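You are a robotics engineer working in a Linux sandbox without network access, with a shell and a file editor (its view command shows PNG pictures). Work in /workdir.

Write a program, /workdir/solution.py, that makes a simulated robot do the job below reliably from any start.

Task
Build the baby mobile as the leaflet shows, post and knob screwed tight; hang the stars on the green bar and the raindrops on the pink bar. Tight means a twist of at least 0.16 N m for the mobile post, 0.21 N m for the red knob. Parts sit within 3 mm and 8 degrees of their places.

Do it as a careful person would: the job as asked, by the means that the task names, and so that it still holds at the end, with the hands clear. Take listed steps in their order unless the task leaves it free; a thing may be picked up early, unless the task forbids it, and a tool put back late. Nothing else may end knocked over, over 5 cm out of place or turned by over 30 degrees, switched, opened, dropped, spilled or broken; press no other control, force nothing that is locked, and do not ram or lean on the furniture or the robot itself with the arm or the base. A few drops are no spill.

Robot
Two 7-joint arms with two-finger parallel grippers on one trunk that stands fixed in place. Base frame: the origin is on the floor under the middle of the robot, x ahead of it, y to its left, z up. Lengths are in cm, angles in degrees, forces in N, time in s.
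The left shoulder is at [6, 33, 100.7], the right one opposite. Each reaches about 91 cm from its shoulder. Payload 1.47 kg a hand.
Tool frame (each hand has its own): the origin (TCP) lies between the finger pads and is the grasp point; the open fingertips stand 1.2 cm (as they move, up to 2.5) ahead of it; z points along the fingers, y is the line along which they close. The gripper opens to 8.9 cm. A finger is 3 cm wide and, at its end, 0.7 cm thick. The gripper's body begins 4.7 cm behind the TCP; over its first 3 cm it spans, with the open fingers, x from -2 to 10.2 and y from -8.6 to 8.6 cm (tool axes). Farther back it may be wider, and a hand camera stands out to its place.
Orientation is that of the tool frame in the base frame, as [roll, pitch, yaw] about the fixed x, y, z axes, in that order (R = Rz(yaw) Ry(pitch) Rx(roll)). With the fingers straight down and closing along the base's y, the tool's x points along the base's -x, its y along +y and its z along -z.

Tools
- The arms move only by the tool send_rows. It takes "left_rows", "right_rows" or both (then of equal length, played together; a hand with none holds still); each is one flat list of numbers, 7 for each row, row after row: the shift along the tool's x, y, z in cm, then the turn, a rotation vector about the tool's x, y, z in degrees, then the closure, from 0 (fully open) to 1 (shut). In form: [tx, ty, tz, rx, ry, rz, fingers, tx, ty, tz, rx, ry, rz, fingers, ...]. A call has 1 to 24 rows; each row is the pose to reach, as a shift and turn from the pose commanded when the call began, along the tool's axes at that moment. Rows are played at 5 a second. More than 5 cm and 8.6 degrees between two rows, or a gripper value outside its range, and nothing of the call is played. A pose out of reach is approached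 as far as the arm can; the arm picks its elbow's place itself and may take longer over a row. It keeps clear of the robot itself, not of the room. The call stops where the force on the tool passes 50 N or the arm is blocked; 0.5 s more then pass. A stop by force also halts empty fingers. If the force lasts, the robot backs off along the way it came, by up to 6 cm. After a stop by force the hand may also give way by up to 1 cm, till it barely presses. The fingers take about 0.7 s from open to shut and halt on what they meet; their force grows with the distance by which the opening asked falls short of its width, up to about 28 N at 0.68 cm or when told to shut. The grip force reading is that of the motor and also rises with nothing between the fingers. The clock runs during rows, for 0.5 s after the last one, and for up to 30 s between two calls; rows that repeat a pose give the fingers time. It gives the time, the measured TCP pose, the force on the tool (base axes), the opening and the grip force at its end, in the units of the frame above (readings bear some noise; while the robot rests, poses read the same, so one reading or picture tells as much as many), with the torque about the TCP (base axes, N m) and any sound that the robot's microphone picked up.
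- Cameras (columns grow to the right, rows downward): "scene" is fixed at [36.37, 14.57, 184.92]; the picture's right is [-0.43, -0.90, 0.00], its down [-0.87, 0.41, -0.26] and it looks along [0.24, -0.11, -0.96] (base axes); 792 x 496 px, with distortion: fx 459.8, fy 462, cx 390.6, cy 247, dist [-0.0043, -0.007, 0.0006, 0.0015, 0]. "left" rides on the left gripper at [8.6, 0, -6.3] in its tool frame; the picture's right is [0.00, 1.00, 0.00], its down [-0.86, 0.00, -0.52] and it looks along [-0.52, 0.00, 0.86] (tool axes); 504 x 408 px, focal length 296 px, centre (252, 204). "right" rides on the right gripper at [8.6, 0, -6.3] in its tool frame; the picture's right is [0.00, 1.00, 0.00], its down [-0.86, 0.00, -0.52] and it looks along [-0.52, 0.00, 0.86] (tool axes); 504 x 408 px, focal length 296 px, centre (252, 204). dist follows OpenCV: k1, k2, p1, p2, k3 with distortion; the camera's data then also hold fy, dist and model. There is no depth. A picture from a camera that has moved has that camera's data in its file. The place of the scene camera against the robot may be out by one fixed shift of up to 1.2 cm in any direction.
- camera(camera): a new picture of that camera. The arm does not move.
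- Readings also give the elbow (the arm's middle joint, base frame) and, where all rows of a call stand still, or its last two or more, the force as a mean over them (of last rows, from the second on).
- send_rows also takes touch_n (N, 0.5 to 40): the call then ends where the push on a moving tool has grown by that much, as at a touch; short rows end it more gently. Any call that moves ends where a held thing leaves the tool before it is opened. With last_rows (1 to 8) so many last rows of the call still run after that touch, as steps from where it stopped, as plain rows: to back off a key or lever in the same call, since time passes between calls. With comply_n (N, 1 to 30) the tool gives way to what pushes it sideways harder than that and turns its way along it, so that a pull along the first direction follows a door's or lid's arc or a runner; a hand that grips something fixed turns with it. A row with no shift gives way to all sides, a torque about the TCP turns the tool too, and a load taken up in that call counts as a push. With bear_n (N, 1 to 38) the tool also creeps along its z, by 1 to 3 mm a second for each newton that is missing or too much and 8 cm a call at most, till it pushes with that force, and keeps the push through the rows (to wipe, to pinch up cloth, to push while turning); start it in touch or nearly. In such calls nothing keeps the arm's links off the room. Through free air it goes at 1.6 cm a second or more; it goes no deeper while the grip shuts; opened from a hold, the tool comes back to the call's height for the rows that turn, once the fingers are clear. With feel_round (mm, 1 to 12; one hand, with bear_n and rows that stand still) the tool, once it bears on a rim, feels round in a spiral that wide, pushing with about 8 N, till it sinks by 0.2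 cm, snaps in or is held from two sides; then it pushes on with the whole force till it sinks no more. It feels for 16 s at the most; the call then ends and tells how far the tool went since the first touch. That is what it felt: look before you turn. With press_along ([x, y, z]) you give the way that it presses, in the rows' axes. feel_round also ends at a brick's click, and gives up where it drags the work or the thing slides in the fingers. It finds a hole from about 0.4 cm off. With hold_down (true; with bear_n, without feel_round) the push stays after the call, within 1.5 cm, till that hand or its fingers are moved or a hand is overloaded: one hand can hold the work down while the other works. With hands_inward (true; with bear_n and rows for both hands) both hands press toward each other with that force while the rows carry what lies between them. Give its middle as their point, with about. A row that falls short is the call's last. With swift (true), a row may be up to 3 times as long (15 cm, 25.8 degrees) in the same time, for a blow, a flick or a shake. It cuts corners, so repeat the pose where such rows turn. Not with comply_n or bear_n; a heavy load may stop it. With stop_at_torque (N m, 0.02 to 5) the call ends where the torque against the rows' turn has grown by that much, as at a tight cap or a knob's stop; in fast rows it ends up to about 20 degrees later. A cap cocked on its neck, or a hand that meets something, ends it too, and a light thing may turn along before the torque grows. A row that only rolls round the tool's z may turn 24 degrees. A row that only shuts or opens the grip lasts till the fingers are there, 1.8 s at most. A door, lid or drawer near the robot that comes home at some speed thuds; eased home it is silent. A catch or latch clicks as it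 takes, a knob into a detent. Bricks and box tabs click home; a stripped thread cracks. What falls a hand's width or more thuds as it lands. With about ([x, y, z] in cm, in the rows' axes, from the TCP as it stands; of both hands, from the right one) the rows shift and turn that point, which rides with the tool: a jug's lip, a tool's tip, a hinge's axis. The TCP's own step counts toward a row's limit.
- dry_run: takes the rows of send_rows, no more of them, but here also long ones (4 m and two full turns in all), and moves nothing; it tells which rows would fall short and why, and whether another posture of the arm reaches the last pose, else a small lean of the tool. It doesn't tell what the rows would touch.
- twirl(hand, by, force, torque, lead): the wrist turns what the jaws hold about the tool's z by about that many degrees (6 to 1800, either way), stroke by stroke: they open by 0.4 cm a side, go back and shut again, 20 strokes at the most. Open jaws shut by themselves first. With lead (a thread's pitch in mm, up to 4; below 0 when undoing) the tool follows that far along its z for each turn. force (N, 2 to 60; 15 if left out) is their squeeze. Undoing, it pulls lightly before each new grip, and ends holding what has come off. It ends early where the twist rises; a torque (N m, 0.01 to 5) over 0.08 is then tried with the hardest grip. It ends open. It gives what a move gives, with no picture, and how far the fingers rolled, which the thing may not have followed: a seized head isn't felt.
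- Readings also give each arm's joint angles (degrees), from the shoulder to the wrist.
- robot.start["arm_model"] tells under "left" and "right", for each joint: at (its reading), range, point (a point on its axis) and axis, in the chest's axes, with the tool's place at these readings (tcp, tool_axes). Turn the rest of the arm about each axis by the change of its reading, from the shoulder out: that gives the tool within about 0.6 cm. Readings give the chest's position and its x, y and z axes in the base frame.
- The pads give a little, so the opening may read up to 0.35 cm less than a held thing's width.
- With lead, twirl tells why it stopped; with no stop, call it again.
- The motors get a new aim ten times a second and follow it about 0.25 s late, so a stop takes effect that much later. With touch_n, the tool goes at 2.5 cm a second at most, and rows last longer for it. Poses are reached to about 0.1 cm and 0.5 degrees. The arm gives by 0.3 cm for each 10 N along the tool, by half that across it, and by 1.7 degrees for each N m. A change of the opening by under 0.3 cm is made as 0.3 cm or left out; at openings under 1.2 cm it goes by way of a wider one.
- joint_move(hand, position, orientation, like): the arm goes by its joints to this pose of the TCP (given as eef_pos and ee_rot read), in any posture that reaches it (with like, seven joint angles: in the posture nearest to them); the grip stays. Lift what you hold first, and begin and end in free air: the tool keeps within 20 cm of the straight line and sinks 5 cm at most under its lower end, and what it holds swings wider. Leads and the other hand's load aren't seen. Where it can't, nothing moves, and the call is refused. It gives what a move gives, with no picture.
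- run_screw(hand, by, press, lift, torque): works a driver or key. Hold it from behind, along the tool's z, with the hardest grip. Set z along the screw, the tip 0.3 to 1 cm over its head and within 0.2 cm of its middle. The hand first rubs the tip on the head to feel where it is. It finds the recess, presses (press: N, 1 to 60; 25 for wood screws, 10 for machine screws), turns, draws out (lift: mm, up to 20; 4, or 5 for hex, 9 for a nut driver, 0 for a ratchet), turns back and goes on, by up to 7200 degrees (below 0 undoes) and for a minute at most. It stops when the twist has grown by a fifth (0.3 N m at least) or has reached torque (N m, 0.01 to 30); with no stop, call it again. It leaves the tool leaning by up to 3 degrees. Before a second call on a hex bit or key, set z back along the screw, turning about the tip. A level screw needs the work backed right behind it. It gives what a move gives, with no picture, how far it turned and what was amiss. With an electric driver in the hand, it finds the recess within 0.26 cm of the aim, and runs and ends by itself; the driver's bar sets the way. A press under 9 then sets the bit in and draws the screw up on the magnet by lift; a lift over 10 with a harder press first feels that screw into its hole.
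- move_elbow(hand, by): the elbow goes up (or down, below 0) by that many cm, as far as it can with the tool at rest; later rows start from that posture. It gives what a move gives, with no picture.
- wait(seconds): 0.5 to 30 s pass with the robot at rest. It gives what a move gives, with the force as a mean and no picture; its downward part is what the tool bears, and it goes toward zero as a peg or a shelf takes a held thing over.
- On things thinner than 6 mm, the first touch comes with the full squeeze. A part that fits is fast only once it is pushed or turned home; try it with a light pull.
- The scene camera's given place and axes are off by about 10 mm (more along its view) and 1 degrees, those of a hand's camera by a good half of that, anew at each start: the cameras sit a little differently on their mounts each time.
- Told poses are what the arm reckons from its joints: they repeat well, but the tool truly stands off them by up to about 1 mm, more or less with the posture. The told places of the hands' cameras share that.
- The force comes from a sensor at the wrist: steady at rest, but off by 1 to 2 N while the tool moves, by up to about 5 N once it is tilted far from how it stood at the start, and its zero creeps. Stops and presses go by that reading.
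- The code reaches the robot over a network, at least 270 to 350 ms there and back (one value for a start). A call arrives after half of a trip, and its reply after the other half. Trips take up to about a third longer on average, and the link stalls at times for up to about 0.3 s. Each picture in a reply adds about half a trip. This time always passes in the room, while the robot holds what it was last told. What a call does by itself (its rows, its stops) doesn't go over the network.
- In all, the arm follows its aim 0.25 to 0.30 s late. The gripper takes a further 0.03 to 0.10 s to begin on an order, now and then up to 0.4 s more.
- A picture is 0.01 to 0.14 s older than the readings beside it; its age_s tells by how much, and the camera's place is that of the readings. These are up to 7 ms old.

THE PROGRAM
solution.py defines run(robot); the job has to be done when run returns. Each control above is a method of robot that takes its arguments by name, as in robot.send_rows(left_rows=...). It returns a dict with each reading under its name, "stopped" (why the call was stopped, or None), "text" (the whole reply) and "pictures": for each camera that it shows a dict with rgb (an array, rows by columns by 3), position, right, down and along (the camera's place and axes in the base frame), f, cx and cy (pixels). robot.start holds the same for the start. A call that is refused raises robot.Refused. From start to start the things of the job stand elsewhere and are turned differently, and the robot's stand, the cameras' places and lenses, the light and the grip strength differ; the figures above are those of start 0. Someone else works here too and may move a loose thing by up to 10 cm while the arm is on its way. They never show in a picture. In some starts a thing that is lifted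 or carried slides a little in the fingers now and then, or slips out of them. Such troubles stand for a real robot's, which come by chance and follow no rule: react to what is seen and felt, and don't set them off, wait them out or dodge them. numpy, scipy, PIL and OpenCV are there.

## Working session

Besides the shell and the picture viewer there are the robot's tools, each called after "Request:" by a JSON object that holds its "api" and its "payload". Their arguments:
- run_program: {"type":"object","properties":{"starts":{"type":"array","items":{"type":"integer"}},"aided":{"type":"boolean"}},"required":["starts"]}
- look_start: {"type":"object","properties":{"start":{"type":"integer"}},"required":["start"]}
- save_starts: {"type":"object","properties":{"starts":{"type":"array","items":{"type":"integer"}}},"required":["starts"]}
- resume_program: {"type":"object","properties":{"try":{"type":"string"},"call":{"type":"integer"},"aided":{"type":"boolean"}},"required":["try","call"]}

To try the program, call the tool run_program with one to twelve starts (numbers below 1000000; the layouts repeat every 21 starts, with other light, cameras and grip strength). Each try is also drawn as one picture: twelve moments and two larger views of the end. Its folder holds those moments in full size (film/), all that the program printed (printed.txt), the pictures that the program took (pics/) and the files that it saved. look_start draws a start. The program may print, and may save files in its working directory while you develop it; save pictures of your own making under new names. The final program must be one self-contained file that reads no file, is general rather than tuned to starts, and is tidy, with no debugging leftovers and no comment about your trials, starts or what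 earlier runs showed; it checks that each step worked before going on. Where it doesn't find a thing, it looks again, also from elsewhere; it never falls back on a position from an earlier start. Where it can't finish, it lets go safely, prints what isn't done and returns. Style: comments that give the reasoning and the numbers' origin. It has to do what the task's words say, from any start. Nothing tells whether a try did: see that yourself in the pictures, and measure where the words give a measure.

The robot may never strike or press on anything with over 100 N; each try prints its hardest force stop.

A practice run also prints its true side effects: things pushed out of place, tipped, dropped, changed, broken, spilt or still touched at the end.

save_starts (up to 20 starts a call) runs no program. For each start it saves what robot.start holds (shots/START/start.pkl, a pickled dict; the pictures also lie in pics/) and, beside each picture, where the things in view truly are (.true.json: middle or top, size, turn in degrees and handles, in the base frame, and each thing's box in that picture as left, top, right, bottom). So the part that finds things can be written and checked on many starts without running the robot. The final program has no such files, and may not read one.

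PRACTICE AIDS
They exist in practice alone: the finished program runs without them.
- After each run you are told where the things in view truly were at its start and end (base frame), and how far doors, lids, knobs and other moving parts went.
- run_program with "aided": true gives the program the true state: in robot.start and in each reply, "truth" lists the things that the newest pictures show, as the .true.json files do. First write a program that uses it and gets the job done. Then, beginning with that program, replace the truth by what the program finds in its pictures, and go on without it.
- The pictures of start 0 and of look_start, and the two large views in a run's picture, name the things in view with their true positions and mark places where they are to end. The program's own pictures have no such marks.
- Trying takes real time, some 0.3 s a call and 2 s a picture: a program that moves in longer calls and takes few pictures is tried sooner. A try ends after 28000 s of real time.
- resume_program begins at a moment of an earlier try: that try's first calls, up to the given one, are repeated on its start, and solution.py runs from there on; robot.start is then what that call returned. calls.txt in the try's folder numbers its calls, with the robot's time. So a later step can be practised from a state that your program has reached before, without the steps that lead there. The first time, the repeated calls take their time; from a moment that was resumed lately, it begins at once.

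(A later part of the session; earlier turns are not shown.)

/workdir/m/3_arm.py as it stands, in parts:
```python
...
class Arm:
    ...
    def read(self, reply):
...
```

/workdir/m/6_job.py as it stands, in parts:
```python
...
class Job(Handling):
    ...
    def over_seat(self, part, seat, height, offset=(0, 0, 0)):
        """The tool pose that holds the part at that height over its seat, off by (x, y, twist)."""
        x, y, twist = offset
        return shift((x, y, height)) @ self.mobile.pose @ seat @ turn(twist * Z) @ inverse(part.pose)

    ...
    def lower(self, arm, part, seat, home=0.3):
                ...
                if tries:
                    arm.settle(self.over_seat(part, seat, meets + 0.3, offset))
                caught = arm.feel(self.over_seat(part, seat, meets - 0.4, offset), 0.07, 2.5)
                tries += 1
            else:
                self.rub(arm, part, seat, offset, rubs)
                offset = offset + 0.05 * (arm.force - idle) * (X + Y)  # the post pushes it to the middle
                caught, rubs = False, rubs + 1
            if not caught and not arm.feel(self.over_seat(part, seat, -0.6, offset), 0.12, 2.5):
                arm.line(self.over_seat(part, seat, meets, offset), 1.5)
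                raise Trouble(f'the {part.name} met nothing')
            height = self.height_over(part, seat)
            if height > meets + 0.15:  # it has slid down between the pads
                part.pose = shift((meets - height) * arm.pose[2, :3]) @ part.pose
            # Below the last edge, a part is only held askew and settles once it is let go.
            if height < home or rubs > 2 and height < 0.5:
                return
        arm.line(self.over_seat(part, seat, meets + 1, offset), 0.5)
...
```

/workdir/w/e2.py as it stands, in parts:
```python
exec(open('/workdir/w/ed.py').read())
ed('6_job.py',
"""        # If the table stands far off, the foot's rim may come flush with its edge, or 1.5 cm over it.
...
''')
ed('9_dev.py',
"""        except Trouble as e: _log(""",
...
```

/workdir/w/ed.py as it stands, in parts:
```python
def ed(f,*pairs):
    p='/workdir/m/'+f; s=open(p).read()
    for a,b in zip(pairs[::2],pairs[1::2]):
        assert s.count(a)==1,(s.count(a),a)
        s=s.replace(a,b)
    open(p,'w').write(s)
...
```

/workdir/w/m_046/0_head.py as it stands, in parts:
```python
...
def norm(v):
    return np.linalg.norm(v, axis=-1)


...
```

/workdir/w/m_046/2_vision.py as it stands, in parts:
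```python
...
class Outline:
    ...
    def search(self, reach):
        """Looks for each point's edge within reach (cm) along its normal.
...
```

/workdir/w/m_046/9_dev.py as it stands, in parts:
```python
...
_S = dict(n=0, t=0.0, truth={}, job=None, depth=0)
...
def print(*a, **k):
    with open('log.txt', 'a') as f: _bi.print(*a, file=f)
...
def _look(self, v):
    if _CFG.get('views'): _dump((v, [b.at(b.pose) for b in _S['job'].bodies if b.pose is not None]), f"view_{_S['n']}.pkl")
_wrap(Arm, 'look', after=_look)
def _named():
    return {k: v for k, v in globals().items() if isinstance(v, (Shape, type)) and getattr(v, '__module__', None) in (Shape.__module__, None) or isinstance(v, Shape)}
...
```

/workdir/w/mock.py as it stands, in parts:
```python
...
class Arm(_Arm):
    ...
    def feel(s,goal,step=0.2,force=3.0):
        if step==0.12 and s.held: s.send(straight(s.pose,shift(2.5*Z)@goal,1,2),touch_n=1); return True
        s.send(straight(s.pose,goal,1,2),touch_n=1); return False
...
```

```bash
cd /workdir; sed -n 385,520p runs/046_start161/log.txt | cut -c1-230
```

```text
[888 1678s] find raindrop
[897 1699s]   believe raindrop True sup 0.97 n 304 [ 62.57 -41.05  74.82] [ 0.  -0.5 19.5]  
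[897 1699s] find raindrop
[906 1720s]   believe raindrop True sup 0.96 n 319 [ 81.48 -29.78  74.82] [ -0.1  -0.3 -23.3]  
[906 1720s]   choose raindrop [ 59.77 -42.04  74.79] 90
[906 1720s]    slow choose_ornament 12
[906 1720s] move_mobile 90.00
[918 1756s]   mobile [56.65 -1.91 74.02] [ 0.   0.  89.4] 
[927 1769s]   grip left True 3.20/3.2 27.8 [ 56.69  -1.88 101.43] [-179.8   -0.1   10.5] F [ 0.6 -0.2  1.9]
[934 1783s]   believe foot True sup 0.91 n 480 [56.84 -1.95 74.03] [-0.3 -0.2 -0.8]  
[934 1783s]   mobile [56.76 -1.83 74.02] [ 0.   0.  -0.8] 
[934 1783s] take right raindrop 
[940 1798s]   believe raindrop True sup 0.95 n 198 [ 62.57 -41.05  74.77] [ 0.1 -0.  19.6]  
[943 1803s]   believe raindrop True sup 0.98 n 397 [ 62.54 -41.03  74.78] [ 0.1 -0.3 19.6]  
[949 1814s]   grip right True 4.61/4.6 27.2 [ 57.37 -42.87  76.76] [-179.6   -0.1    4.4] F [ 0.  -0.4  0.8]
[954 1819s]   believe raindrop True sup 0.94 n 184 [ 5.24 -1.42  1.93] [-179.3    0.8  -14.8] held 
[954 1819s]   in hand [ 5.29 -1.41  1.99] [180.    0.1 -15. ] first [ 5.24 -1.42  1.91] [-179.9    0.9  -14.8] 
[954 1819s]   fetched right goal tool [ 56.57 -15.09  91.75] [-90.5 -75.   -0.3] in hand [ 5.29 -1.41  1.99] [180.    0.1 -15. ]
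[954 1819s] bring right 
[962 1833s]   believe raindrop True sup 0.83 n 160 [ 5.23 -1.43  1.94] [-179.7    0.6  -14.9] held 
[962 1833s]   in hand [ 5.29 -1.41  1.99] [180.    0.1 -15. ] first [ 5.24 -1.42  1.91] [-179.9    0.9  -14.8] 
[962 1833s]   mobile [56.83 -1.9  74.01] [ 0.  0. -1.] 
[968 1845s]   mobile [56.79 -1.95 74.  ] [ 0.   0.  -0.9] 
[975 1853s]   misfit raindrop [-0.17  0.08  0.35] [ 1.2 -0.4  2. ] 
[982 1869s]   misfit raindrop [-0.08  0.06  0.31] [-1.1  0.1  1.8] 
[982 1869s] TROUBLE the raindrop does not hang in its place < hang
Trying again: the raindrop does not hang in its place.
[982 1869s] withdraw left
[982 1869s] withdraw right
[982 1869s] === STEP 11 hang 
[982 1869s] find raindrop
[985 1877s]   believe raindrop None
[992 1890s]   believe raindrop True sup 0.96 n 132 [ 56.73 -13.42  96.54] [-120.5  -89.3 -150.6]  
[998 1905s]   misfit raindrop [-0.09  0.08  0.32] [-1.1  0.2  2. ] 
[998 1905s]   choose raindrop [ 56.76 -13.41  93.56] 0
[998 1905s]    slow choose_ornament 31
[998 1905s] take right raindrop 
[1001 1940s]   believe raindrop True sup 0.95 n 138 [ 56.6  -13.42  96.46] [-127.2  -88.6 -145.6]  
[1004 1944s]   believe raindrop True sup 0.95 n 254 [ 56.56 -13.4   96.38] [-112.9  -88.  -158.7]  
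[1010 1955s]   grip right True 4.61/4.6 27.9 [ 56.93 -14.68  91.64] [-154.6  -58.4   66.4] F [ 0.3 -3.1 -1.6]
[1015 1960s]   believe raindrop True sup 0.87 n 135 [ 5.24 -1.43  0.27] [176.9  12.3 -15.2] held 
[1015 1960s]   in hand [ 5.32 -1.37  0.33] [176.3  12.5 -14.9] first [ 4.48 -1.46 -1.12] [172.1  28.4 -17.4] 
[1015 1960s]   fetched right goal tool [ 56.64 -14.73  91.91] [-130.7  -70.6   42. ] in hand [ 5.32 -1.37  0.33] [176.3  12.5 -14.9]
[1015 1960s] bring right 
[1021 1968s]   believe raindrop True sup 0.90 n 160 [ 5.44 -1.4   0.83] [178.9   6.1 -14.8] held 
[1021 1968s]   in hand [ 5.51 -1.35  0.9 ] [178.2   6.3 -14.5] first [ 4.48 -1.46 -1.12] [172.1  28.4 -17.4] 
[1021 1968s]   mobile [57.55 -2.13 74.04] [ 0.   0.  -7.7] 
[1027 1981s]   mobile [57.55 -2.14 74.04] [ 0.   0.  -7.9] 
[1034 1990s]   misfit raindrop [-0.21  0.11  0.27] [ 0.4 -0.6  1.8] 
Done: hanging the first raindrop.
[1034 1990s] === STEP 12 hang 
[1034 1990s]   choose raindrop [ 78.75 -28.61  74.81] 150
[1034 1990s] move_mobile 150.00
[1046 2018s]   mobile [57.51 -2.06 74.08] [ 0.   0.  -7.9] 
[1055 2032s]   grip left True 3.17/3.2 28.0 [ 57.57  -2.06 101.39] [-179.9   -0.1   40.5] F [ 1.5 -0.9  0. ]
[1058 2042s]   send {'touch_n': 5} stopped in row 6 (left hand): the force on the too [ 57.39  -2.01 101.82] [-180.     0.  -109.1] F [-1.1  0.3 -1.3] T [ 0.04  0.26 -0.01] 
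[1062 2046s]   believe foot True sup 0.90 n 416 [56.7  -1.9  74.05] [   0.1   -0.1 -162.7]  
[1062 2046s]   mobile [56.73 -1.84 74.04] [   0.     0.  -162.7] 
[1062 2046s] take right raindrop 
[1067 2061s]   believe raindrop True sup 0.96 n 206 [ 81.48 -29.73  74.78] [  0.2  -0.3 -23.1]  
[1073 2071s]   grip right True 4.61/4.6 27.4 [ 76.47 -27.61  76.79] [-179.4   -0.1  -38.2] F [ 0.2 -0.5  0.6]
[1078 2076s]   believe raindrop True sup 0.92 n 177 [ 5.17 -1.45  2.  ] [-179.5    0.7  -15.4] held 
[1078 2076s]   in hand [ 5.24 -1.41  2.03] [180.    0.1 -15. ] first [ 5.17 -1.45  1.98] [-179.9    0.8  -15.2] 
[1078 2076s]   fetched right goal tool [ 60.7  -14.54  91.81] [-90.5 -75.   17.9] in hand [ 5.24 -1.41  2.03] [180.    0.1 -15. ]
[1078 2076s] bring right 
[1079 2082s] TROUBLE the raindrop slipped out of the fingers < send < play < travel < go < bring < hang
Trying again: the raindrop slipped out of the fingers.
[1079 2082s] withdraw left
[1079 2082s] withdraw right
[1081 2086s] === STEP 12 hang 
[1081 2086s] find raindrop
[1093 2110s]   believe raindrop True sup 0.92 n 197 [ 58.43 -12.9   74.79] [ 0.  -0.1 -5.7]  
[1093 2110s]   choose raindrop [ 55.47 -12.6   74.79] 30
[1093 2110s] move_mobile 30.00
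[1105 2141s]   mobile [56.76 -1.86 74.03] [   0.     0.  -162.8] 
[1114 2156s]   grip left True 3.13/3.2 28.0 [ 56.77  -1.83 101.31] [-180.     0.   -19.6] F [ 1.   0.5 -0.1]
[1121 2170s]   believe foot True sup 0.92 n 437 [56.72 -2.18 74.02] [  0.1   0.1 167. ]  
[1121 2170s]   mobile [56.68 -2.13 74.02] [  0.   0. 167.] 
[1121 2170s] take right raindrop 
[1128 2191s]   believe raindrop True sup 0.95 n 167 [ 58.42 -12.92  74.78] [-0.  -0.2 -6. ]  
[1132 2197s]   believe raindrop True sup 0.97 n 376 [ 58.45 -12.99  74.81] [ 0.2 -0.4 -6.3]  
[1138 2207s]   grip right True 3.46/3.6 28.8 [ 59.26 -13.99  77.1 ] [179.2 -44.6 129.4] F [ 0.5 -2.6 -0.8]
[1143 2212s]   believe raindrop True sup 0.68 n 126 [-0.83 -0.01  2.59] [145.9  29.5 126. ] held 
[1143 2212s]   in hand [-0.69 -0.    2.53] [144.9  29.9 125.4] first [-0.75  0.    2.49] [145.3  30.1 125.5] 
[1143 2212s]   fetched right goal tool [ 54.52 -15.53  98.13] [ 125.2   30.1 -138.5] in hand [-0.69 -0.    2.53] [144.9  29.9 125.4]
[1143 2212s] bring right 
[1150 2228s]   believe raindrop True sup 0.73 n 149 [-0.16  0.09  2.08] [136.2  34.4 119.2] held 
[1150 2228s]   in hand [-0.11  0.08  2.13] [135.8  34.2 119.1] first [-0.75  0.    2.49] [145.3  30.1 125.5] 
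[1150 2228s]   mobile [56.78 -1.82 73.97] [  0.    0.  167.4] 
[1154 2240s]   send {'touch_n': 2} stopped in row 21 (right hand): the force on the t [ 55.13 -15.15  98.23] [ 127.6   23.4 -130.9] F [ 1.1 -4.1 -1.5] T [ 0.47  0.1  -0.05] h=0.69
[1155 2241s] TROUBLE the raindrop met the end of its peg < hang
Trying again: the raindrop met the end of its peg.
[1155 2241s] withdraw left
[1155 2241s] withdraw right
[1156 2244s] === STEP 12 hang 
[1156 2244s] find foot
[1167 2271s]   believe foot True sup 0.93 n 749 [56.72 -2.15 74.02] [ -0.   -0.  167.2]  
[1167 2271s]   choose raindrop [ 1.09 -2.07  3.8 ] 0
[1169 2278s]   believe raindrop True sup 0.83 n 164 [-0.19  0.07  2.09] [135.6  34.8 119.4] held 
[1169 2278s]   in hand [-0.13  0.06  2.14] [135.3  34.5 119.3] first [-0.75  0.    2.49] [145.3  30.1 125.5] 
[1169 2278s]   fetched right goal tool [ 55.12 -14.73  98.31] [ 128.3   23.8 -130.4] in hand [-0.13  0.06  2.14] [135.3  34.5 119.3]
[1169 2278s] bring right 
[1177 2296s]   believe raindrop True sup 0.75 n 149 [-0.33  0.06  2.2 ] [137.5  33.6 120.4] held 
[1177 2296s]   in hand [-0.27  0.06  2.24] [137.1  33.4 120.3] first [-0.75  0.    2.49] [145.3  30.1 125.5] 
[1177 2296s]   mobile [56.81 -1.92 73.99] [  0.    0.  167.5] 
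[1181 2308s]   send {'touch_n': 2} stopped in row 22 (right hand): the force on the t [ 55.14 -15.15  98.24] [ 127.    25.  -131.9] F [ 0.7 -3.8 -1.8] T [ 0.49  0.09 -0.07] h=0.70
[1182 2310s] TROUBLE the raindrop met the end of its peg < hang
Trying again: the raindrop met the end of its peg.
[1182 2310s] withdraw left
[1182 2310s] withdraw right
[1183 2313s] === STEP 12 hang 
[1183 2313s]   choose raindrop [ 0.98 -2.09  3.88] 0
[1185 2314s]   believe raindrop True sup 0.73 n 144 [-0.18  0.08  2.09] [135.8  34.3 119.1] held 
[1185 2314s]   in hand [-0.13  0.08  2.14] [135.4  34.1 119. ] first [-0.75  0.    2.49] [145.3  30.1 125.5] 
[1185 2314s]   fetched right goal tool [ 55.3  -14.52  98.28] [ 127.7   23.7 -130.6] in hand [-0.13  0.08  2.14] [135.4  34.1 119. ]
[1185 2314s] bring right 
[1191 2324s]   believe raindrop True sup 0.78 n 138 [-0.77  0.    2.53] [143.6  30.4 124.7] held 
[1191 2324s]   in hand [-0.69 -0.    2.53] [144.9  29.9 125.4] first [-0.75  0.    2.49] [145.3  30.1 125.5] 
[1191 2324s]   mobile [56.81 -1.91 73.98] [  0.    0.  167.7] 
[1197 2337s]   mobile [56.81 -2.14 73.99] [  0.    0.  167.6] 
[1204 2346s]   misfit raindrop [-0.14  0.1   0.02] [-0.6  1.2  2.4] 
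Done: hanging the second raindrop.
[1204 2346s] === STEP 13 review 
Done: the last check.
[1206 2351s] END cpu 303
```

```bash
cd /workdir; python - <<'E'
import glob,re,numpy as np
for kind in ('star','raindrop','drum','green bar','pink bar','knob','post'):
    V=[]
    for f in glob.glob('runs/04[1236]_*/log.txt'):
        for l in open(f):
            m=re.search(r'misfit '+kind+r' \[([^\]]*)\] \[([^\]]*)\]',l)
            if m: V.append([float(x) for x in (m.group(1)+' '+m.group(2)).split()])
    V=np.array(V); print(kind,len(V),'mean',V.mean(0).round(2),'sd',V.std(0).round(2),'z pct',np.percentile(V[:,2],[0,2,10,50,90,98,100]).round(2))
E
grep -h TROUBLE runs/04[1236]_*/log.txt | sed -E 's/^\[[^]]*\] TROUBLE //; s/ <.*//' | sed -E 's/(star|raindrop)/ORN/; s/(green|pink) bar/BAR/; s/(left|right)/SIDE/' | sort | uniq -c | sort -rn; cat w/mockA.txt w/mockB.txt | cut -c1-400
```

```text
star 93 mean [-0.21  0.02 -0.07 -0.09 -0.1   0.89] sd [0.06 0.05 0.1  0.66 0.53 1.79] z pct [-0.47 -0.31 -0.21 -0.06  0.03  0.11  0.14]
raindrop 95 mean [-0.2   0.06  0.07  0.08 -0.03  1.19] sd [0.08 0.08 0.15 0.62 0.53 1.67] z pct [-0.37 -0.23 -0.11  0.06  0.26  0.31  0.35]
drum 47 mean [-0.01 -0.01 -0.06  0.49  0.44  0.01] sd [0.01 0.02 0.05 0.56 1.13 0.18] z pct [-0.16 -0.15 -0.11 -0.06  0.    0.05  0.06]
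green bar 46 mean [ 0.    0.   -0.03 -0.16 -0.09 -0.03] sd [0.01 0.02 0.08 0.82 0.56 0.61] z pct [-0.22 -0.19 -0.15 -0.02  0.05  0.09  0.11]
pink bar 46 mean [-0.    0.    0.11 -0.02  0.09 -0.01] sd [0.01 0.02 0.06 1.16 0.49 0.41] z pct [0.01 0.02 0.04 0.11 0.18 0.24 0.26]
knob 45 mean [-0.    0.   -0.17  0.06  0.12 -0.  ] sd [0.02 0.02 0.04 0.64 0.65 0.17] z pct [-0.25 -0.25 -0.22 -0.17 -0.13 -0.09 -0.08]
post 46 mean [-0.    0.    0.09  0.03  0.01  0.02] sd [0.03 0.03 0.03 0.17 0.15 0.3 ] z pct [0.01 0.02 0.05 0.09 0.14 0.16 0.16]
     28 the SIDE arm has no free way
     14 the post is out of reach
     14 the knob cannot be taken as planned
     14 the ORN is out of reach
      8 the knob slipped out of the fingers
      8 the ORN slipped out of the fingers
      8 the BAR slipped out of the fingers
      6 the post slipped out of the fingers
      6 the fingers did not get the BAR
      4 the ORN cannot be taken as planned
      2 the foot slipped out of the fingers
      2 the fingers did not get the foot
      2 the drum met nothing
      2 the SIDE fingers met something
      2 the ORN met the end of its peg
      1 the post catches on the post
      1 the post cannot be taken as planned
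      1 the fingers did not get the ORN
      1 the drum slipped out of the fingers
      1 the drum is not where it was
      1 the drum is not on its seat
      1 the drum catches on the post
      1 the SIDE arm did not arrive: stopped in row 4 (right hand): the held thing left the tool; the commanded pose is now the measured one
      1 the SIDE arm did not arrive: stopped in row 4 (left hand): the held thing left the tool; the commanded pose is now the measured one
      1 the SIDE arm did not arrive: stopped in row 3 (right hand): the held thing left the tool; the commanded pose is now the measured one
      1 the ORN sits oddly in the fingers
      1 the ORN is not where it was
      1 the ORN does not hang in its place
      1 the BAR is not where it was
      1 the BAR cannot be taken as planned
```

```bash
cd /workdir; cat > w/hs.py <<'E'
import glob,re,sys,numpy as np
from scipy.spatial.transform import Rotation as R
np.set_printoptions(precision=2,suppress=True,linewidth=200)
def vecs(l): return [np.array([float(x) for x in m.split()]) for m in re.findall(r'\[([-0-9. ]+)\]',l.split(']',1)[1])]
rows=[]
for f in sorted(glob.glob('/workdir/runs/'+(sys.argv[1] if len(sys.argv)>1 else '04[1236]')+'_*/log.txt')):
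    L=open(f).read().split('\n')
    for i,l in enumerate(L):
        m=re.search(r'misfit (star|raindrop) \[',l)
        if m and 'mobile' in L[i-1] and 'mobile' in L[i-2] and 'in hand' in L[i-3]:
            j=max(k for k in range(i) if 'fetched' in L[k])
            side=L[j].split('fetched ')[1][0]; tool,trot,_,_=vecs(L[j])
            hand,hrot,first,frot=vecs(L[i-3]); seen,srot=vecs(L[i-4])[:2]
            m1,m2=vecs(L[i-2])[0],vecs(L[i-1])[0]; e=vecs(l)[0]
            T=R.from_euler('xyz',trot,degrees=True); ring=tool+T.apply(hand); out=(ring-m1)*(1,1,0); out/=np.linalg.norm(out)
            o=T.inv().apply(out)
            rows.append((f[14:26],m.group(1),side,e[2],(m2-m1)@out,(seen-hand)@o,(seen-first)@o,o,hand))
rows.sort(key=lambda r:(r[1],round(r[7][2],1),r[3]))
if len(sys.argv)>2:
  for r in rows: print(r[0],r[1][:4],r[2],'err %.2f  m2-m1 %.2f  seen-hand %.2f seen-first %.2f'%r[3:7],r[7],r[8])
import pickle; pickle.dump(rows,open('/workdir/w/hs.pkl','wb'))
for kind in ('star','raindrop'):
  for name,sel in (('along',lambda r:r[7][2]<-0.9),('slant',lambda r:-0.9<=r[7][2]<-0.4),('side',lambda r:r[7][2]>=-0.4)):
    A=np.array([r[3:7] for r in rows if r[1]==kind and sel(r)])
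    if len(A)>4:
        c,res,*_=np.linalg.lstsq(np.c_[np.ones(len(A)),A[:,1:]],A[:,0],rcond=None)
        print(kind,name,len(A),'mean',A.mean(0),'sd',A.std(0),'coef',c,'resid sd',np.sqrt(res/len(A)))
E
python w/hs.py; python w/hs.py '04[1236]' v | grep rain | cut -c1-150 | awk 'NR%2==0'
```

```text
star along 89 mean [-0.08 -0.   -0.11 -0.08] sd [0.1  0.04 0.07 0.06] coef [-0.01  0.26  0.87 -0.41] resid sd [0.09]
raindrop along 88 mean [ 0.06  0.03 -0.03 -0.1 ] sd [0.14 0.06 0.08 0.23] coef [ 0.08  0.31  1.18 -0.04] resid sd [0.1]
041_start128 rain r err -0.27  m2-m1 -0.04  seen-hand -0.01 seen-first -0.06 [ 0.26  0.   -0.96] [0.78 0.   2.59]
041_start128 rain l err -0.21  m2-m1 -0.03  seen-hand -0.18 seen-first -0.17 [-0.  0. -1.] [0.01 0.   1.94]
042_start145 rain r err -0.14  m2-m1 -0.02  seen-hand -0.11 seen-first -0.07 [-0. -0. -1.] [-0.02  0.    1.91]
041_start132 rain r err -0.12  m2-m1 0.04  seen-hand -0.20 seen-first -0.14 [-0.01  0.   -1.  ] [ 0.05 -0.    2.14]
041_start129 rain r err -0.10  m2-m1 0.13  seen-hand -0.07 seen-first -0.10 [ 0.   -0.01 -1.  ] [5.44 0.   1.87]
042_start143 rain r err -0.09  m2-m1 0.05  seen-hand -0.24 seen-first -0.21 [ 0.   -0.01 -1.  ] [0.02 0.   2.01]
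041_start135 rain r err -0.08  m2-m1 -0.04  seen-hand -0.12 seen-first -0.11 [ 0.  0. -1.] [-0.06  0.    2.02]
041_start131 rain r err -0.07  m2-m1 -0.00  seen-hand -0.03 seen-first -0.05 [-0.26  0.   -0.96] [5.07 1.41 0.81]
041_start137 rain r err -0.07  m2-m1 -0.04  seen-hand -0.15 seen-first -0.10 [-0.  0. -1.] [-0.08  0.    1.93]
042_start143 rain r err -0.05  m2-m1 0.22  seen-hand -0.11 seen-first -0.14 [-0. -0. -1.] [ 5.21 -1.41  2.04]
046_start176 rain r err -0.04  m2-m1 -0.01  seen-hand -0.18 seen-first -0.13 [-0.    0.01 -1.  ] [ 0.02 -0.    2.15]
043_start154 rain r err -0.03  m2-m1 0.01  seen-hand -0.07 seen-first -0.06 [-0. -0. -1.] [-0.07 -0.    2.16]
043_start157 rain l err -0.02  m2-m1 0.04  seen-hand -0.03 seen-first -0.13 [-0.26  0.   -0.97] [-0.08 -0.    2.33]
042_start138 rain l err -0.01  m2-m1 0.03  seen-hand -0.16 seen-first -0.22 [ 0.    0.01 -1.  ] [-0.02  0.    1.96]
046_start174 rain r err 0.00  m2-m1 -0.00  seen-hand -0.10 seen-first -0.08 [-0.  0. -1.] [-0.01  0.    1.98]
041_start135 rain r err 0.01  m2-m1 0.03  seen-hand 0.00 seen-first -0.00 [-0.26 -0.01 -0.96] [-0.03  0.    2.39]
041_start137 rain r err 0.02  m2-m1 0.09  seen-hand -0.04 seen-first -0.08 [ 0.  0. -1.] [ 5.31 -1.41  2.13]
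046_start169 rain r err 0.02  m2-m1 0.03  seen-hand -0.13 seen-first -0.06 [ 0. -0. -1.] [-0.8   0.    2.34]
046_start163 rain r err 0.03  m2-m1 -0.08  seen-hand 0.00 seen-first -0.04 [-0.01 -0.   -1.  ] [ 5.25 -1.41  2.1 ]
043_start159 rain r err 0.04  m2-m1 -0.04  seen-hand -0.04 seen-first -0.09 [ 0.   -0.01 -1.  ] [-0.06  0.    2.07]
041_start134 rain r err 0.05  m2-m1 0.08  seen-hand 0.04 seen-first -0.10 [ 0.  0. -1.] [ 5.28 -1.41  1.8 ]
043_start153 rain r err 0.05  m2-m1 -0.04  seen-hand 0.06 seen-first -0.03 [-0.   -0.01 -1.  ] [ 5.23 -1.41  2.08]
043_start151 rain r err 0.06  m2-m1 -0.03  seen-hand -0.08 seen-first -0.05 [-0. -0. -1.] [0.06 0.   1.99]
043_start158 rain r err 0.07  m2-m1 0.04  seen-hand 0.06 seen-first -0.01 [-0.  0. -1.] [ 5.24 -1.41  1.99]
041_start127 rain r err 0.08  m2-m1 0.02  seen-hand 0.05 seen-first 0.00 [-0.    0.01 -1.  ] [ 0.02 -0.    2.21]
043_start159 rain r err 0.08  m2-m1 -0.04  seen-hand 0.04 seen-first -0.09 [-0.   -0.01 -1.  ] [ 5.66 -1.4   2.17]
042_start138 rain r err 0.09  m2-m1 -0.05  seen-hand 0.04 seen-first -0.04 [ 0.    0.01 -1.  ] [ 5.3  -1.41  2.06]
046_start171 rain r err 0.09  m2-m1 0.01  seen-hand 0.07 seen-first -0.16 [-0.    0.01 -1.  ] [ 5.74 -1.4   2.24]
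042_start140 rain r err 0.11  m2-m1 -0.00  seen-hand 0.03 seen-first -0.06 [ 0.  0. -1.] [ 5.28 -1.41  1.87]
041_start131 rain r err 0.12  m2-m1 0.03  seen-hand 0.01 seen-first -0.06 [-0.26 -0.   -0.97] [ 5.91 -1.41  0.73]
041_start130 rain r err 0.13  m2-m1 0.06  seen-hand -0.00 seen-first -0.05 [ 0.01 -0.   -1.  ] [ 5.24 -1.41  2.16]
046_start171 rain r err 0.17  m2-m1 0.03  seen-hand 0.02 seen-first -0.06 [ 0.01  0.01 -1.  ] [ 5.33 -1.41  2.1 ]
042_start144 rain r err 0.18  m2-m1 0.12  seen-hand -0.01 seen-first -0.07 [ 0.01 -0.01 -1.  ] [5.24 1.41 2.11]
046_start167 rain r err 0.18  m2-m1 0.08  seen-hand 0.08 seen-first -0.08 [ 0. -0. -1.] [5.75 0.01 2.02]
043_start157 rain l err 0.19  m2-m1 0.12  seen-hand -0.06 seen-first -0.10 [-0.    0.01 -1.  ] [5.22 1.41 2.04]
046_start176 rain r err 0.20  m2-m1 0.05  seen-hand 0.00 seen-first -0.05 [-0. -0. -1.] [ 5.25 -1.41  2.15]
042_start145 rain r err 0.22  m2-m1 0.11  seen-hand -0.02 seen-first -0.08 [ 0. -0. -1.] [ 5.23 -1.41  1.9 ]
046_start169 rain r err 0.22  m2-m1 -0.04  seen-hand 0.04 seen-first -0.01 [ 0.  0. -1.] [ 5.3  -1.41  2.07]
043_start151 rain r err 0.23  m2-m1 0.08  seen-hand 0.04 seen-first -0.03 [ 0. -0. -1.] [ 5.29 -1.41  2.04]
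046_start168 rain r err 0.23  m2-m1 0.01  seen-hand 0.06 seen-first -0.03 [ 0. -0. -1.] [ 5.25 -1.41  2.07]
042_start146 rain r err 0.27  m2-m1 -0.06  seen-hand 0.08 seen-first -0.04 [-0.   -0.01 -1.  ] [ 5.25 -1.41  1.89]
046_start164 rain r err 0.27  m2-m1 -0.01  seen-hand 0.05 seen-first -0.04 [-0.   -0.01 -1.  ] [ 5.2  -1.41  1.85]
041_start136 rain l err 0.31  m2-m1 0.05  seen-hand 0.04 seen-first -0.04 [ 0.    0.01 -1.  ] [5.31 1.41 1.83]
046_start161 rain r err 0.35  m2-m1 0.05  seen-hand 0.05 seen-first -0.03 [-0.   -0.01 -1.  ] [ 5.29 -1.41  1.99]
raindrop along 88 mean [ 0.06  0.03 -0.03 -0.1 ] sd [0.14 0.06 0.08 0.23] coef [ 0.08  0.31  1.18 -0.04] resid sd [0.1]
```

```bash
cd /workdir; cat > w/e1.py <<'E'
exec(open('/workdir/w/ed.py').read())
ed('6_job.py','''            if not caught and not arm.feel(self.over_seat(part, seat, -0.6, offset), 0.12, 2.5):
''','''            if not (caught or arm.feel(self.over_seat(part, seat, -0.6, offset), 0.12, 2.5) or rubs):
''')
ed('9_dev.py','''f"view_{_S['n']}.pkl")
''','''f"view_{_S['n']}.pkl")
    if _S['truth']: _json.dump(_S['truth'], open(f"truth_{_S['n']}.json", 'w'))
''')
E
python w/e1.py; ./mk.sh; echo '{"views":1}' > w/cfg.json; sleep 420; cat w/mockA.txt w/mockB.txt | cut -c1-420; pgrep -f mock.py
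```

```text
2511 solution.py
#0 cpu 62 rows 1399: aside knob l [62 48] 0; aside post l [60 55] 0; turn 60 ; turn 90 ; turn 90 ; turn 90 ; turn 90 ; turn 90 
#2 cpu 81 rows 1604: aside green bar l [65 42] 0; aside pink bar l [65 50] 0; aside post l [60 55] 0; foot [65 17];   slow place_foot 26; aside drum l [68 35] 0; aside knob l [65 42] 0; turn 90 ; turn 90 ; turn 90 ; turn 90 ; turn 90 ; turn 90 
#4 cpu 77 rows 1594: aside green bar l [65 40] 0; aside pink bar l [65 32] 0; aside post l [65 48] 0; foot [62  9];   slow place_foot 27; aside knob l [65 25] 0; aside knob l [65 35] 0; turn 30 ; turn 90 ; turn 90 ; turn 90 ; turn 90 ; turn 90 
#6 cpu 76 rows 1608: foot [62  9]; push pink bar [88 13]; aside pink bar l [58 52] 0; aside post l [65 35] 0; aside knob l [58 35] 0; turn 90 ; turn 90 ; turn 90 ; turn 90 ; turn 90 ; turn 90 
#8 cpu 73 rows 1661: aside green bar l [60 25] 0; aside drum l [62 35] 0; foot [57 -1]; push pink bar [80 10]; aside post r [62 18] 0; aside knob l [62 25] 0; turn 90 ; turn 90 ; turn 90 ; turn 90 ; turn 90 ; turn 90 
#10 cpu 80 rows 1125: aside star l [50 70] 0; aside raindrop l [40 70] 0; aside post l [55 60] 0; turn 90 ; turn 90 
#1 cpu 74 rows 1281: aside post l [62 55] 0; aside knob l [65 30] 0; turn 90 ; turn 90 ; turn 90 ; turn 90 
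#3 cpu 76 rows 1441: foot [55 -3]; aside post r [62 22] 1; aside post l [65 30] 0; turn 90 ; turn 90 ; turn 90 ; turn 90 ; turn 90 ; turn 90 
#5 cpu 71 rows 1431: aside raindrop r [ 65 -35] 0; aside post l [60 55] 1; aside post l [60 55] 0; turn 90 ; turn 90 ; turn 90 ; turn 90 ; turn 90 ; turn 90 
#7 cpu 73 rows 1414: foot [63 11]; aside post l [65 42] 0; aside knob l [62 38] 0; turn 30 ; turn 90 ; turn 90 ; turn 90 ; turn 90 ; turn 90 
#9 cpu 58 rows 1385: foot [60  5]; aside knob l [62 50] 0; aside post l [58 58] 0; turn 90 ; turn 150 ; turn 90 ; turn 90 ; turn 90 
#11 cpu 76 rows 1561: aside green bar l [60 45] 0; foot [57 -1]; aside post l [60 52] 1; aside post l [60 52] 0; aside knob l [62 25] 0; turn 60 ; turn 90 ; turn 90 ; turn 90 ; turn 90 ; turn 90 
14974
14976
```

Request:
{"api": "run_program", "payload": {"starts": [177,178,179,180,181,182,183,184,185,186,187,188], "aided": true}}

```text
start 177: the program ran to its end; ended at 1766 s after 956 calls; force stops 0; side effects: none; picture: runs/049_start177/film.png
truly, at the start (base frame, cm): mobile foot middle [62.3, 3.4, 75.9], turned 175.0 degrees; mobile drum middle [77.3, 31.8, 75.5], turned -176.0 degrees; green cross bar middle [55.1, 37.7, 74.8], turned 93.0 degrees; pink cross bar middle [60.2, 31.0, 74.8], turned -90.0 degrees; wooden star middle [58.5, -11.5, 74.8], turned -67.0 degrees; wooden star middle [76.2, -23.3, 74.8], turned -127.0 degrees; wooden raindrop middle [60.8, -22.8, 74.8], turned -74.0 degrees; wooden raindrop middle [77.9, -9.1, 74.8], turned -83.0 degrees; mobile post middle [73.6, 21.3, 75.6], turned 0.0 degrees; red knob middle [84.1, -0.2, 75.4], turned 27.0 degrees
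truly, at the end (base frame, cm): mobile foot middle [60.7, 3.2, 75.9], turned 31.0 degrees; mobile drum middle [60.7, 3.2, 94.9], turned 44.0 degrees; green cross bar middle [60.7, 3.2, 97.2], turned 16.0 degrees; pink cross bar middle [60.7, 3.2, 97.2], turned -75.0 degrees; wooden star middle [49.7, 0.2, 93.9], turned -74.0 degrees; wooden star middle [71.5, 6.4, 93.9], turned 106.0 degrees; wooden raindrop middle [57.8, 14.2, 93.4], turned -165.0 degrees; wooden raindrop middle [63.5, -7.8, 93.4], turned 15.0 degrees; mobile post middle [60.7, 3.2, 87.8], turned 21.0 degrees; red knob middle [60.7, 3.2, 99.4], turned -88.0 degrees

start 178: the program ran to its end; ended at 1587 s after 847 calls; force stops 0; side effects: none; picture: runs/049_start178/film.png
truly, at the start (base frame, cm): mobile foot middle [56.0, 33.2, 75.9], turned -139.0 degrees; mobile drum middle [49.1, 50.2, 75.5], turned 175.0 degrees; green cross bar middle [32.3, 43.7, 74.8], turned -44.0 degrees; pink cross bar middle [31.0, 52.5, 74.8], turned -44.0 degrees; wooden star middle [59.7, 18.1, 74.8], turned -49.0 degrees; wooden star middle [82.2, 18.2, 74.8], turned -19.0 degrees; wooden raindrop middle [70.2, 8.2, 74.8], turned -48.0 degrees; wooden raindrop middle [76.6, 30.5, 74.8], turned -44.0 degrees; mobile post middle [63.1, 58.4, 75.6], turned -7.0 degrees; red knob middle [37.4, 59.1, 75.4], turned -72.0 degrees
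truly, at the end (base frame, cm): mobile foot middle [55.7, 34.0, 75.9], turned -113.0 degrees; mobile drum middle [55.6, 34.0, 94.9], turned 162.0 degrees; green cross bar middle [55.6, 34.0, 97.2], turned -160.0 degrees; pink cross bar middle [55.6, 34.0, 97.2], turned 109.0 degrees; wooden star middle [66.3, 37.8, 93.9], turned 109.0 degrees; wooden star middle [44.9, 30.1, 93.9], turned -71.0 degrees; wooden raindrop middle [59.3, 23.4, 93.4], turned 18.0 degrees; wooden raindrop middle [52.0, 44.8, 93.4], turned -161.0 degrees; mobile post middle [55.7, 34.0, 87.8], turned 37.0 degrees; red knob middle [55.7, 34.0, 99.4], turned 31.0 degrees

start 179: the program ran to its end; ended at 1923 s after 1013 calls; force stops 0; side effects: none; picture: runs/049_start179/film.png
truly, at the start (base frame, cm): mobile foot middle [65.9, -6.5, 75.9], turned -28.0 degrees; mobile drum middle [68.2, 24.9, 75.5], turned 176.0 degrees; green cross bar middle [52.6, 15.8, 74.8], turned 90.0 degrees; pink cross bar middle [60.2, 25.9, 74.8], turned -95.0 degrees; wooden star middle [59.2, -22.4, 74.8], turned -105.0 degrees; wooden star middle [73.5, -32.4, 74.8], turned -111.0 degrees; wooden raindrop middle [59.5, -34.6, 74.8], turned -108.0 degrees; wooden raindrop middle [73.3, -23.0, 74.8], turned -94.0 degrees; mobile post middle [88.0, 1.3, 75.6], turned -79.0 degrees; red knob middle [79.3, 15.0, 75.4], turned -119.0 degrees
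truly, at the end (base frame, cm): mobile foot middle [57.6, -1.4, 75.9], turned -156.0 degrees; mobile drum middle [57.6, -1.3, 94.9], turned -2.0 degrees; green cross bar middle [57.6, -1.3, 97.2], turned 15.0 degrees; pink cross bar middle [57.6, -1.3, 97.2], turned -75.0 degrees; wooden star middle [46.5, -4.3, 93.9], turned -75.0 degrees; wooden star middle [68.7, 1.8, 93.9], turned -75.0 degrees; wooden raindrop middle [54.8, 9.7, 93.4], turned -165.0 degrees; wooden raindrop middle [60.6, -12.3, 93.4], turned 14.0 degrees; mobile post middle [57.6, -1.4, 87.8], turned -26.0 degrees; red knob middle [57.6, -1.4, 99.4], turned -63.0 degrees

start 180: the program ran to its end; ended at 1905 s after 1027 calls; force stops 0; side effects: none; picture: runs/049_start180/film.png
truly, at the start (base frame, cm): mobile foot middle [79.6, 1.6, 75.9], turned 10.0 degrees; mobile drum middle [72.9, 25.8, 75.5], turned -157.0 degrees; green cross bar middle [59.0, 26.0, 74.8], turned -90.0 degrees; pink cross bar middle [65.2, 26.0, 74.8], turned -90.0 degrees; wooden star middle [63.1, -17.3, 74.8], turned -84.0 degrees; wooden star middle [76.6, -27.7, 74.8], turned -98.0 degrees; wooden raindrop middle [63.1, -27.7, 74.8], turned -95.0 degrees; wooden raindrop middle [75.6, -17.5, 74.8], turned -81.0 degrees; mobile post middle [56.4, 7.0, 75.6], turned -73.0 degrees; red knob middle [71.5, 35.5, 75.4], turned -136.0 degrees
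truly, at the end (base frame, cm): mobile foot middle [65.2, 15.9, 75.9], turned -127.0 degrees; mobile drum middle [65.2, 15.8, 94.9], turned 70.0 degrees; green cross bar middle [65.2, 15.9, 97.2], turned -165.0 degrees; pink cross bar middle [65.2, 15.9, 97.2], turned -76.0 degrees; wooden star middle [54.1, 13.1, 93.9], turned -75.0 degrees; wooden star middle [76.2, 18.8, 93.9], turned 105.0 degrees; wooden raindrop middle [62.6, 27.0, 93.4], turned -166.0 degrees; wooden raindrop middle [67.9, 4.9, 93.4], turned 14.0 degrees; mobile post middle [65.2, 15.9, 87.8], turned 27.0 degrees; red knob middle [65.2, 15.9, 99.4], turned -166.0 degrees

start 181: the program ran to its end; ended at 1645 s after 933 calls; force stops 0; side effects: none; picture: runs/049_start181/film.png
truly, at the start (base frame, cm): mobile foot middle [63.3, -14.4, 75.9], turned 73.0 degrees; mobile drum middle [72.0, 17.5, 75.5], turned -160.0 degrees; green cross bar middle [53.6, 12.9, 74.8], turned -85.0 degrees; pink cross bar middle [62.9, 12.1, 74.8], turned -83.0 degrees; wooden star middle [58.5, -31.9, 74.8], turned -60.0 degrees; wooden star middle [71.6, -42.5, 74.8], turned -115.0 degrees; wooden raindrop middle [57.0, -47.5, 74.8], turned -100.0 degrees; wooden raindrop middle [71.9, -30.3, 74.8], turned -111.0 degrees; mobile post middle [86.9, -13.7, 75.6], turned -153.0 degrees; red knob middle [82.7, -1.8, 75.4], turned -42.0 degrees
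truly, at the end (base frame, cm): mobile foot middle [56.9, -2.4, 75.9], turned -83.0 degrees; mobile drum middle [57.0, -2.4, 94.9], turned 14.0 degrees; green cross bar middle [56.9, -2.4, 97.2], turned 177.0 degrees; pink cross bar middle [57.0, -2.4, 97.2], turned 87.0 degrees; wooden star middle [45.6, -1.8, 94.0], turned -94.0 degrees; wooden star middle [68.3, -3.0, 94.0], turned 86.0 degrees; wooden raindrop middle [57.6, 8.9, 93.4], turned 177.0 degrees; wooden raindrop middle [56.4, -13.8, 93.4], turned -3.0 degrees; mobile post middle [56.9, -2.4, 87.8], turned -144.0 degrees; red knob middle [56.9, -2.4, 99.4], turned 116.0 degrees

start 182: the program ran to its end; ended at 5103 s after 2488 calls; force stops 0; side effects: mob star on the floor; picture: runs/049_start182/film.png
truly, at the start (base frame, cm): mobile foot middle [66.3, -8.8, 75.9], turned -73.0 degrees; mobile drum middle [84.1, -18.5, 75.5], turned 48.0 degrees; green cross bar middle [57.0, 22.0, 74.8], turned -89.0 degrees; pink cross bar middle [80.7, 5.7, 74.8], turned -8.0 degrees; wooden star middle [58.2, -28.3, 74.8], turned -83.0 degrees; wooden star middle [71.2, -40.5, 74.8], turned -95.0 degrees; wooden raindrop middle [59.8, -42.0, 74.8], turned -71.0 degrees; wooden raindrop middle [78.7, -28.6, 74.8], turned -113.0 degrees; mobile post middle [50.7, -12.8, 75.6], turned -98.0 degrees; red knob middle [71.9, 20.1, 75.4], turned 97.0 degrees
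truly, at the end (base frame, cm): mobile foot middle [57.1, -2.1, 75.9], turned 64.0 degrees; mobile drum middle [57.1, -2.1, 94.9], turned 157.0 degrees; green cross bar middle [57.1, -2.2, 97.2], turned 109.0 degrees; pink cross bar middle [57.1, -2.2, 97.2], turned 19.0 degrees; wooden star middle [48.4, -23.8, 0.8], turned 129.0 degrees; wooden star middle [53.4, 8.7, 93.9], turned -161.0 degrees; wooden raindrop middle [59.8, -42.0, 74.8], turned -71.0 degrees; wooden raindrop middle [78.7, -28.6, 74.8], turned -113.0 degrees; mobile post middle [57.1, -2.1, 87.8], turned -57.0 degrees; red knob middle [57.1, -2.1, 99.4], turned -31.0 degrees

start 183: the program ran to its end; ended at 2009 s after 1052 calls; force stops 0; side effects: none; picture: runs/049_start183/film.png
truly, at the start (base frame, cm): mobile foot middle [68.9, 4.7, 75.9], turned -166.0 degrees; mobile drum middle [85.0, -1.2, 75.5], turned -41.0 degrees; green cross bar middle [53.6, 30.7, 74.8], turned -81.0 degrees; pink cross bar middle [77.1, 16.7, 74.8], turned 0.0 degrees; wooden star middle [58.9, -10.1, 74.8], turned -90.0 degrees; wooden star middle [80.3, -25.4, 74.8], turned -108.0 degrees; wooden raindrop middle [55.5, -18.5, 74.8], turned -75.0 degrees; wooden raindrop middle [71.4, -13.7, 74.8], turned -71.0 degrees; mobile post middle [78.9, 30.9, 75.6], turned 46.0 degrees; red knob middle [50.3, 4.6, 75.4], turned 79.0 degrees
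truly, at the end (base frame, cm): mobile foot middle [62.6, 5.7, 75.9], turned -137.0 degrees; mobile drum middle [62.7, 5.7, 94.9], turned 48.0 degrees; green cross bar middle [62.7, 5.6, 97.2], turned -8.0 degrees; pink cross bar middle [62.7, 5.7, 97.2], turned 82.0 degrees; wooden star middle [51.4, 7.1, 93.9], turned -98.0 degrees; wooden star middle [73.9, 4.1, 93.9], turned 82.0 degrees; wooden raindrop middle [64.3, 16.9, 93.4], turned 173.0 degrees; wooden raindrop middle [61.1, -5.5, 93.4], turned -8.0 degrees; mobile post middle [62.6, 5.7, 87.8], turned -145.0 degrees; red knob middle [62.6, 5.7, 99.4], turned -162.0 degrees
solution.py:2429: UserWarning: Gimbal lock detected. Setting third angle to zero since it is not possible to uniquely determine all angles.
  if after: after(self, r, *a, **k)

start 184: the program ran to its end; ended at 1632 s after 892 calls; force stops 0; side effects: none; picture: runs/049_start184/film.png
truly, at the start (base frame, cm): mobile foot middle [67.2, 1.5, 75.9], turned -100.0 degrees; mobile drum middle [77.8, 16.1, 75.5], turned -112.0 degrees; green cross bar middle [52.9, 33.4, 74.8], turned -86.0 degrees; pink cross bar middle [59.4, 29.7, 74.8], turned -94.0 degrees; wooden star middle [55.2, -14.5, 74.8], turned -92.0 degrees; wooden star middle [77.9, -22.9, 74.8], turned -124.0 degrees; wooden raindrop middle [59.2, -27.0, 74.8], turned -113.0 degrees; wooden raindrop middle [75.4, -11.9, 74.8], turned -79.0 degrees; mobile post middle [82.7, 28.5, 75.6], turned 156.0 degrees; red knob middle [71.5, 40.1, 75.4], turned 167.0 degrees
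truly, at the end (base frame, cm): mobile foot middle [60.4, 2.1, 75.9], turned 132.0 degrees; mobile drum middle [60.4, 2.1, 94.9], turned 115.0 degrees; green cross bar middle [60.5, 2.1, 97.2], turned -165.0 degrees; pink cross bar middle [60.4, 2.1, 97.2], turned 104.0 degrees; wooden star middle [49.4, -0.8, 94.0], turned -73.0 degrees; wooden star middle [71.3, 5.1, 93.9], turned 105.0 degrees; wooden raindrop middle [57.7, 13.0, 93.4], turned -165.0 degrees; wooden raindrop middle [63.2, -8.9, 93.4], turned 14.0 degrees; mobile post middle [60.4, 2.1, 87.8], turned 41.0 degrees; red knob middle [60.4, 2.1, 99.4], turned 90.0 degrees

start 185: the program ran to its end; ended at 1547 s after 853 calls; force stops 0; side effects: none; picture: runs/049_start185/film.png
truly, at the start (base frame, cm): mobile foot middle [61.4, 5.4, 75.9], turned 139.0 degrees; mobile drum middle [67.3, 29.1, 75.5], turned 143.0 degrees; green cross bar middle [53.0, 33.4, 74.8], turned -87.0 degrees; pink cross bar middle [58.7, 34.2, 74.8], turned -95.0 degrees; wooden star middle [59.3, -11.0, 74.8], turned -80.0 degrees; wooden star middle [77.2, -26.5, 74.8], turned -109.0 degrees; wooden raindrop middle [63.0, -26.8, 74.8], turned -130.0 degrees; wooden raindrop middle [70.7, -13.8, 74.8], turned -87.0 degrees; mobile post middle [79.8, -7.7, 75.6], turned -106.0 degrees; red knob middle [81.4, 32.0, 75.4], turned 67.0 degrees
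truly, at the end (base frame, cm): mobile foot middle [61.9, 5.0, 75.9], turned -19.0 degrees; mobile drum middle [61.9, 5.0, 94.9], turned -48.0 degrees; green cross bar middle [61.9, 5.0, 97.2], turned 171.0 degrees; pink cross bar middle [61.9, 5.0, 97.2], turned 80.0 degrees; wooden star middle [50.6, 6.9, 93.9], turned -99.0 degrees; wooden star middle [73.0, 3.4, 93.9], turned 81.0 degrees; wooden raindrop middle [63.8, 16.3, 93.4], turned 170.0 degrees; wooden raindrop middle [60.0, -6.2, 93.4], turned -9.0 degrees; mobile post middle [61.9, 5.0, 87.8], turned -5.0 degrees; red knob middle [61.9, 5.0, 99.4], turned -100.0 degrees

start 186: the program ran to its end; ended at 1589 s after 880 calls; force stops 0; side effects: none; picture: runs/049_start186/film.png
truly, at the start (base frame, cm): mobile foot middle [63.8, 2.1, 75.9], turned -5.0 degrees; mobile drum middle [68.1, 32.7, 75.5], turned 36.0 degrees; green cross bar middle [51.6, 25.4, 74.8], turned 90.0 degrees; pink cross bar middle [58.4, 31.3, 74.8], turned -99.0 degrees; wooden star middle [54.5, -14.0, 74.8], turned -80.0 degrees; wooden star middle [78.7, -23.3, 74.8], turned -127.0 degrees; wooden raindrop middle [58.6, -22.5, 74.8], turned -84.0 degrees; wooden raindrop middle [74.8, -10.8, 74.8], turned -86.0 degrees; mobile post middle [88.4, 8.8, 75.6], turned -64.0 degrees; red knob middle [76.5, 17.7, 75.4], turned 135.0 degrees
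truly, at the end (base frame, cm): mobile foot middle [61.1, 3.4, 75.9], turned 168.0 degrees; mobile drum middle [61.2, 3.4, 94.9], turned 175.0 degrees; green cross bar middle [61.1, 3.4, 97.2], turned -9.0 degrees; pink cross bar middle [61.2, 3.3, 97.2], turned -99.0 degrees; wooden star middle [49.8, 5.2, 93.9], turned -99.0 degrees; wooden star middle [72.5, 1.7, 93.9], turned 81.0 degrees; wooden raindrop middle [63.0, 14.8, 93.4], turned 171.0 degrees; wooden raindrop middle [59.4, -7.9, 93.4], turned -9.0 degrees; mobile post middle [61.1, 3.4, 87.8], turned -25.0 degrees; red knob middle [61.1, 3.4, 99.4], turned 4.0 degrees
solution.py:2429: UserWarning: Gimbal lock detected. Setting third angle to zero since it is not possible to uniquely determine all angles.
  if after: after(self, r, *a, **k)

start 187: the program ran to its end; ended at 3374 s after 1640 calls; force stops 0; side effects: mob knob on the floor; picture: runs/049_start187/film.png
truly, at the start (base frame, cm): mobile foot middle [69.0, 0.5, 75.9], turned 179.0 degrees; mobile drum middle [73.9, 31.2, 75.5], turned 25.0 degrees; green cross bar middle [54.0, 31.0, 74.8], turned -90.0 degrees; pink cross bar middle [59.8, 38.0, 74.8], turned 87.0 degrees; wooden star middle [58.1, -12.3, 74.8], turned -84.0 degrees; wooden star middle [71.6, -22.7, 74.8], turned -98.0 degrees; wooden raindrop middle [58.1, -22.7, 74.8], turned -95.0 degrees; wooden raindrop middle [70.6, -12.5, 74.8], turned -81.0 degrees; mobile post middle [53.2, 4.4, 75.6], turned -133.0 degrees; red knob middle [83.3, 10.8, 75.4], turned 24.0 degrees
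truly, at the end (base frame, cm): mobile foot middle [61.5, 6.1, 75.9], turned 176.0 degrees; green cross bar middle [61.5, 6.1, 97.2], turned 180.0 degrees; pink cross bar middle [61.5, 6.1, 97.2], turned -90.0 degrees; wooden raindrop middle [70.6, -12.5, 74.8], turned -81.0 degrees; mobile post middle [61.5, 6.1, 87.8], turned -35.0 degrees

start 188: the program ran to its end; ended at 4921 s after 2430 calls; force stops 0; side effects: mob raindrop on the floor; picture: runs/049_start188/film.png
truly, at the start (base frame, cm): mobile foot middle [67.3, -0.8, 75.9], turned -72.0 degrees; mobile drum middle [82.4, 13.1, 75.5], turned -160.0 degrees; green cross bar middle [54.0, 26.0, 74.8], turned -90.0 degrees; pink cross bar middle [61.8, 33.8, 74.8], turned 83.0 degrees; wooden star middle [58.1, -17.3, 74.8], turned -84.0 degrees; wooden star middle [71.6, -27.7, 74.8], turned -98.0 degrees; wooden raindrop middle [58.1, -27.7, 74.8], turned -95.0 degrees; wooden raindrop middle [70.6, -17.5, 74.8], turned -81.0 degrees; mobile post middle [51.2, 7.7, 75.6], turned 96.0 degrees; red knob middle [72.6, 24.2, 75.4], turned 80.0 degrees
truly, at the end (base frame, cm): mobile foot middle [61.4, 6.5, 75.9], turned -71.0 degrees; mobile drum middle [61.5, 6.5, 94.9], turned -98.0 degrees; green cross bar middle [61.4, 6.6, 97.2], turned 2.0 degrees; pink cross bar middle [61.5, 6.6, 97.2], turned 92.0 degrees; wooden star middle [72.7, 7.0, 93.9], turned 92.0 degrees; wooden star middle [50.1, 6.1, 93.9], turned -88.0 degrees; wooden raindrop middle [28.3, 4.1, 0.8], turned 3.0 degrees; wooden raindrop middle [70.6, -17.5, 74.8], turned -81.0 degrees; mobile post middle [61.4, 6.5, 87.8], turned -175.0 degrees; red knob middle [61.4, 6.5, 99.4], turned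 -56.0 degrees
```

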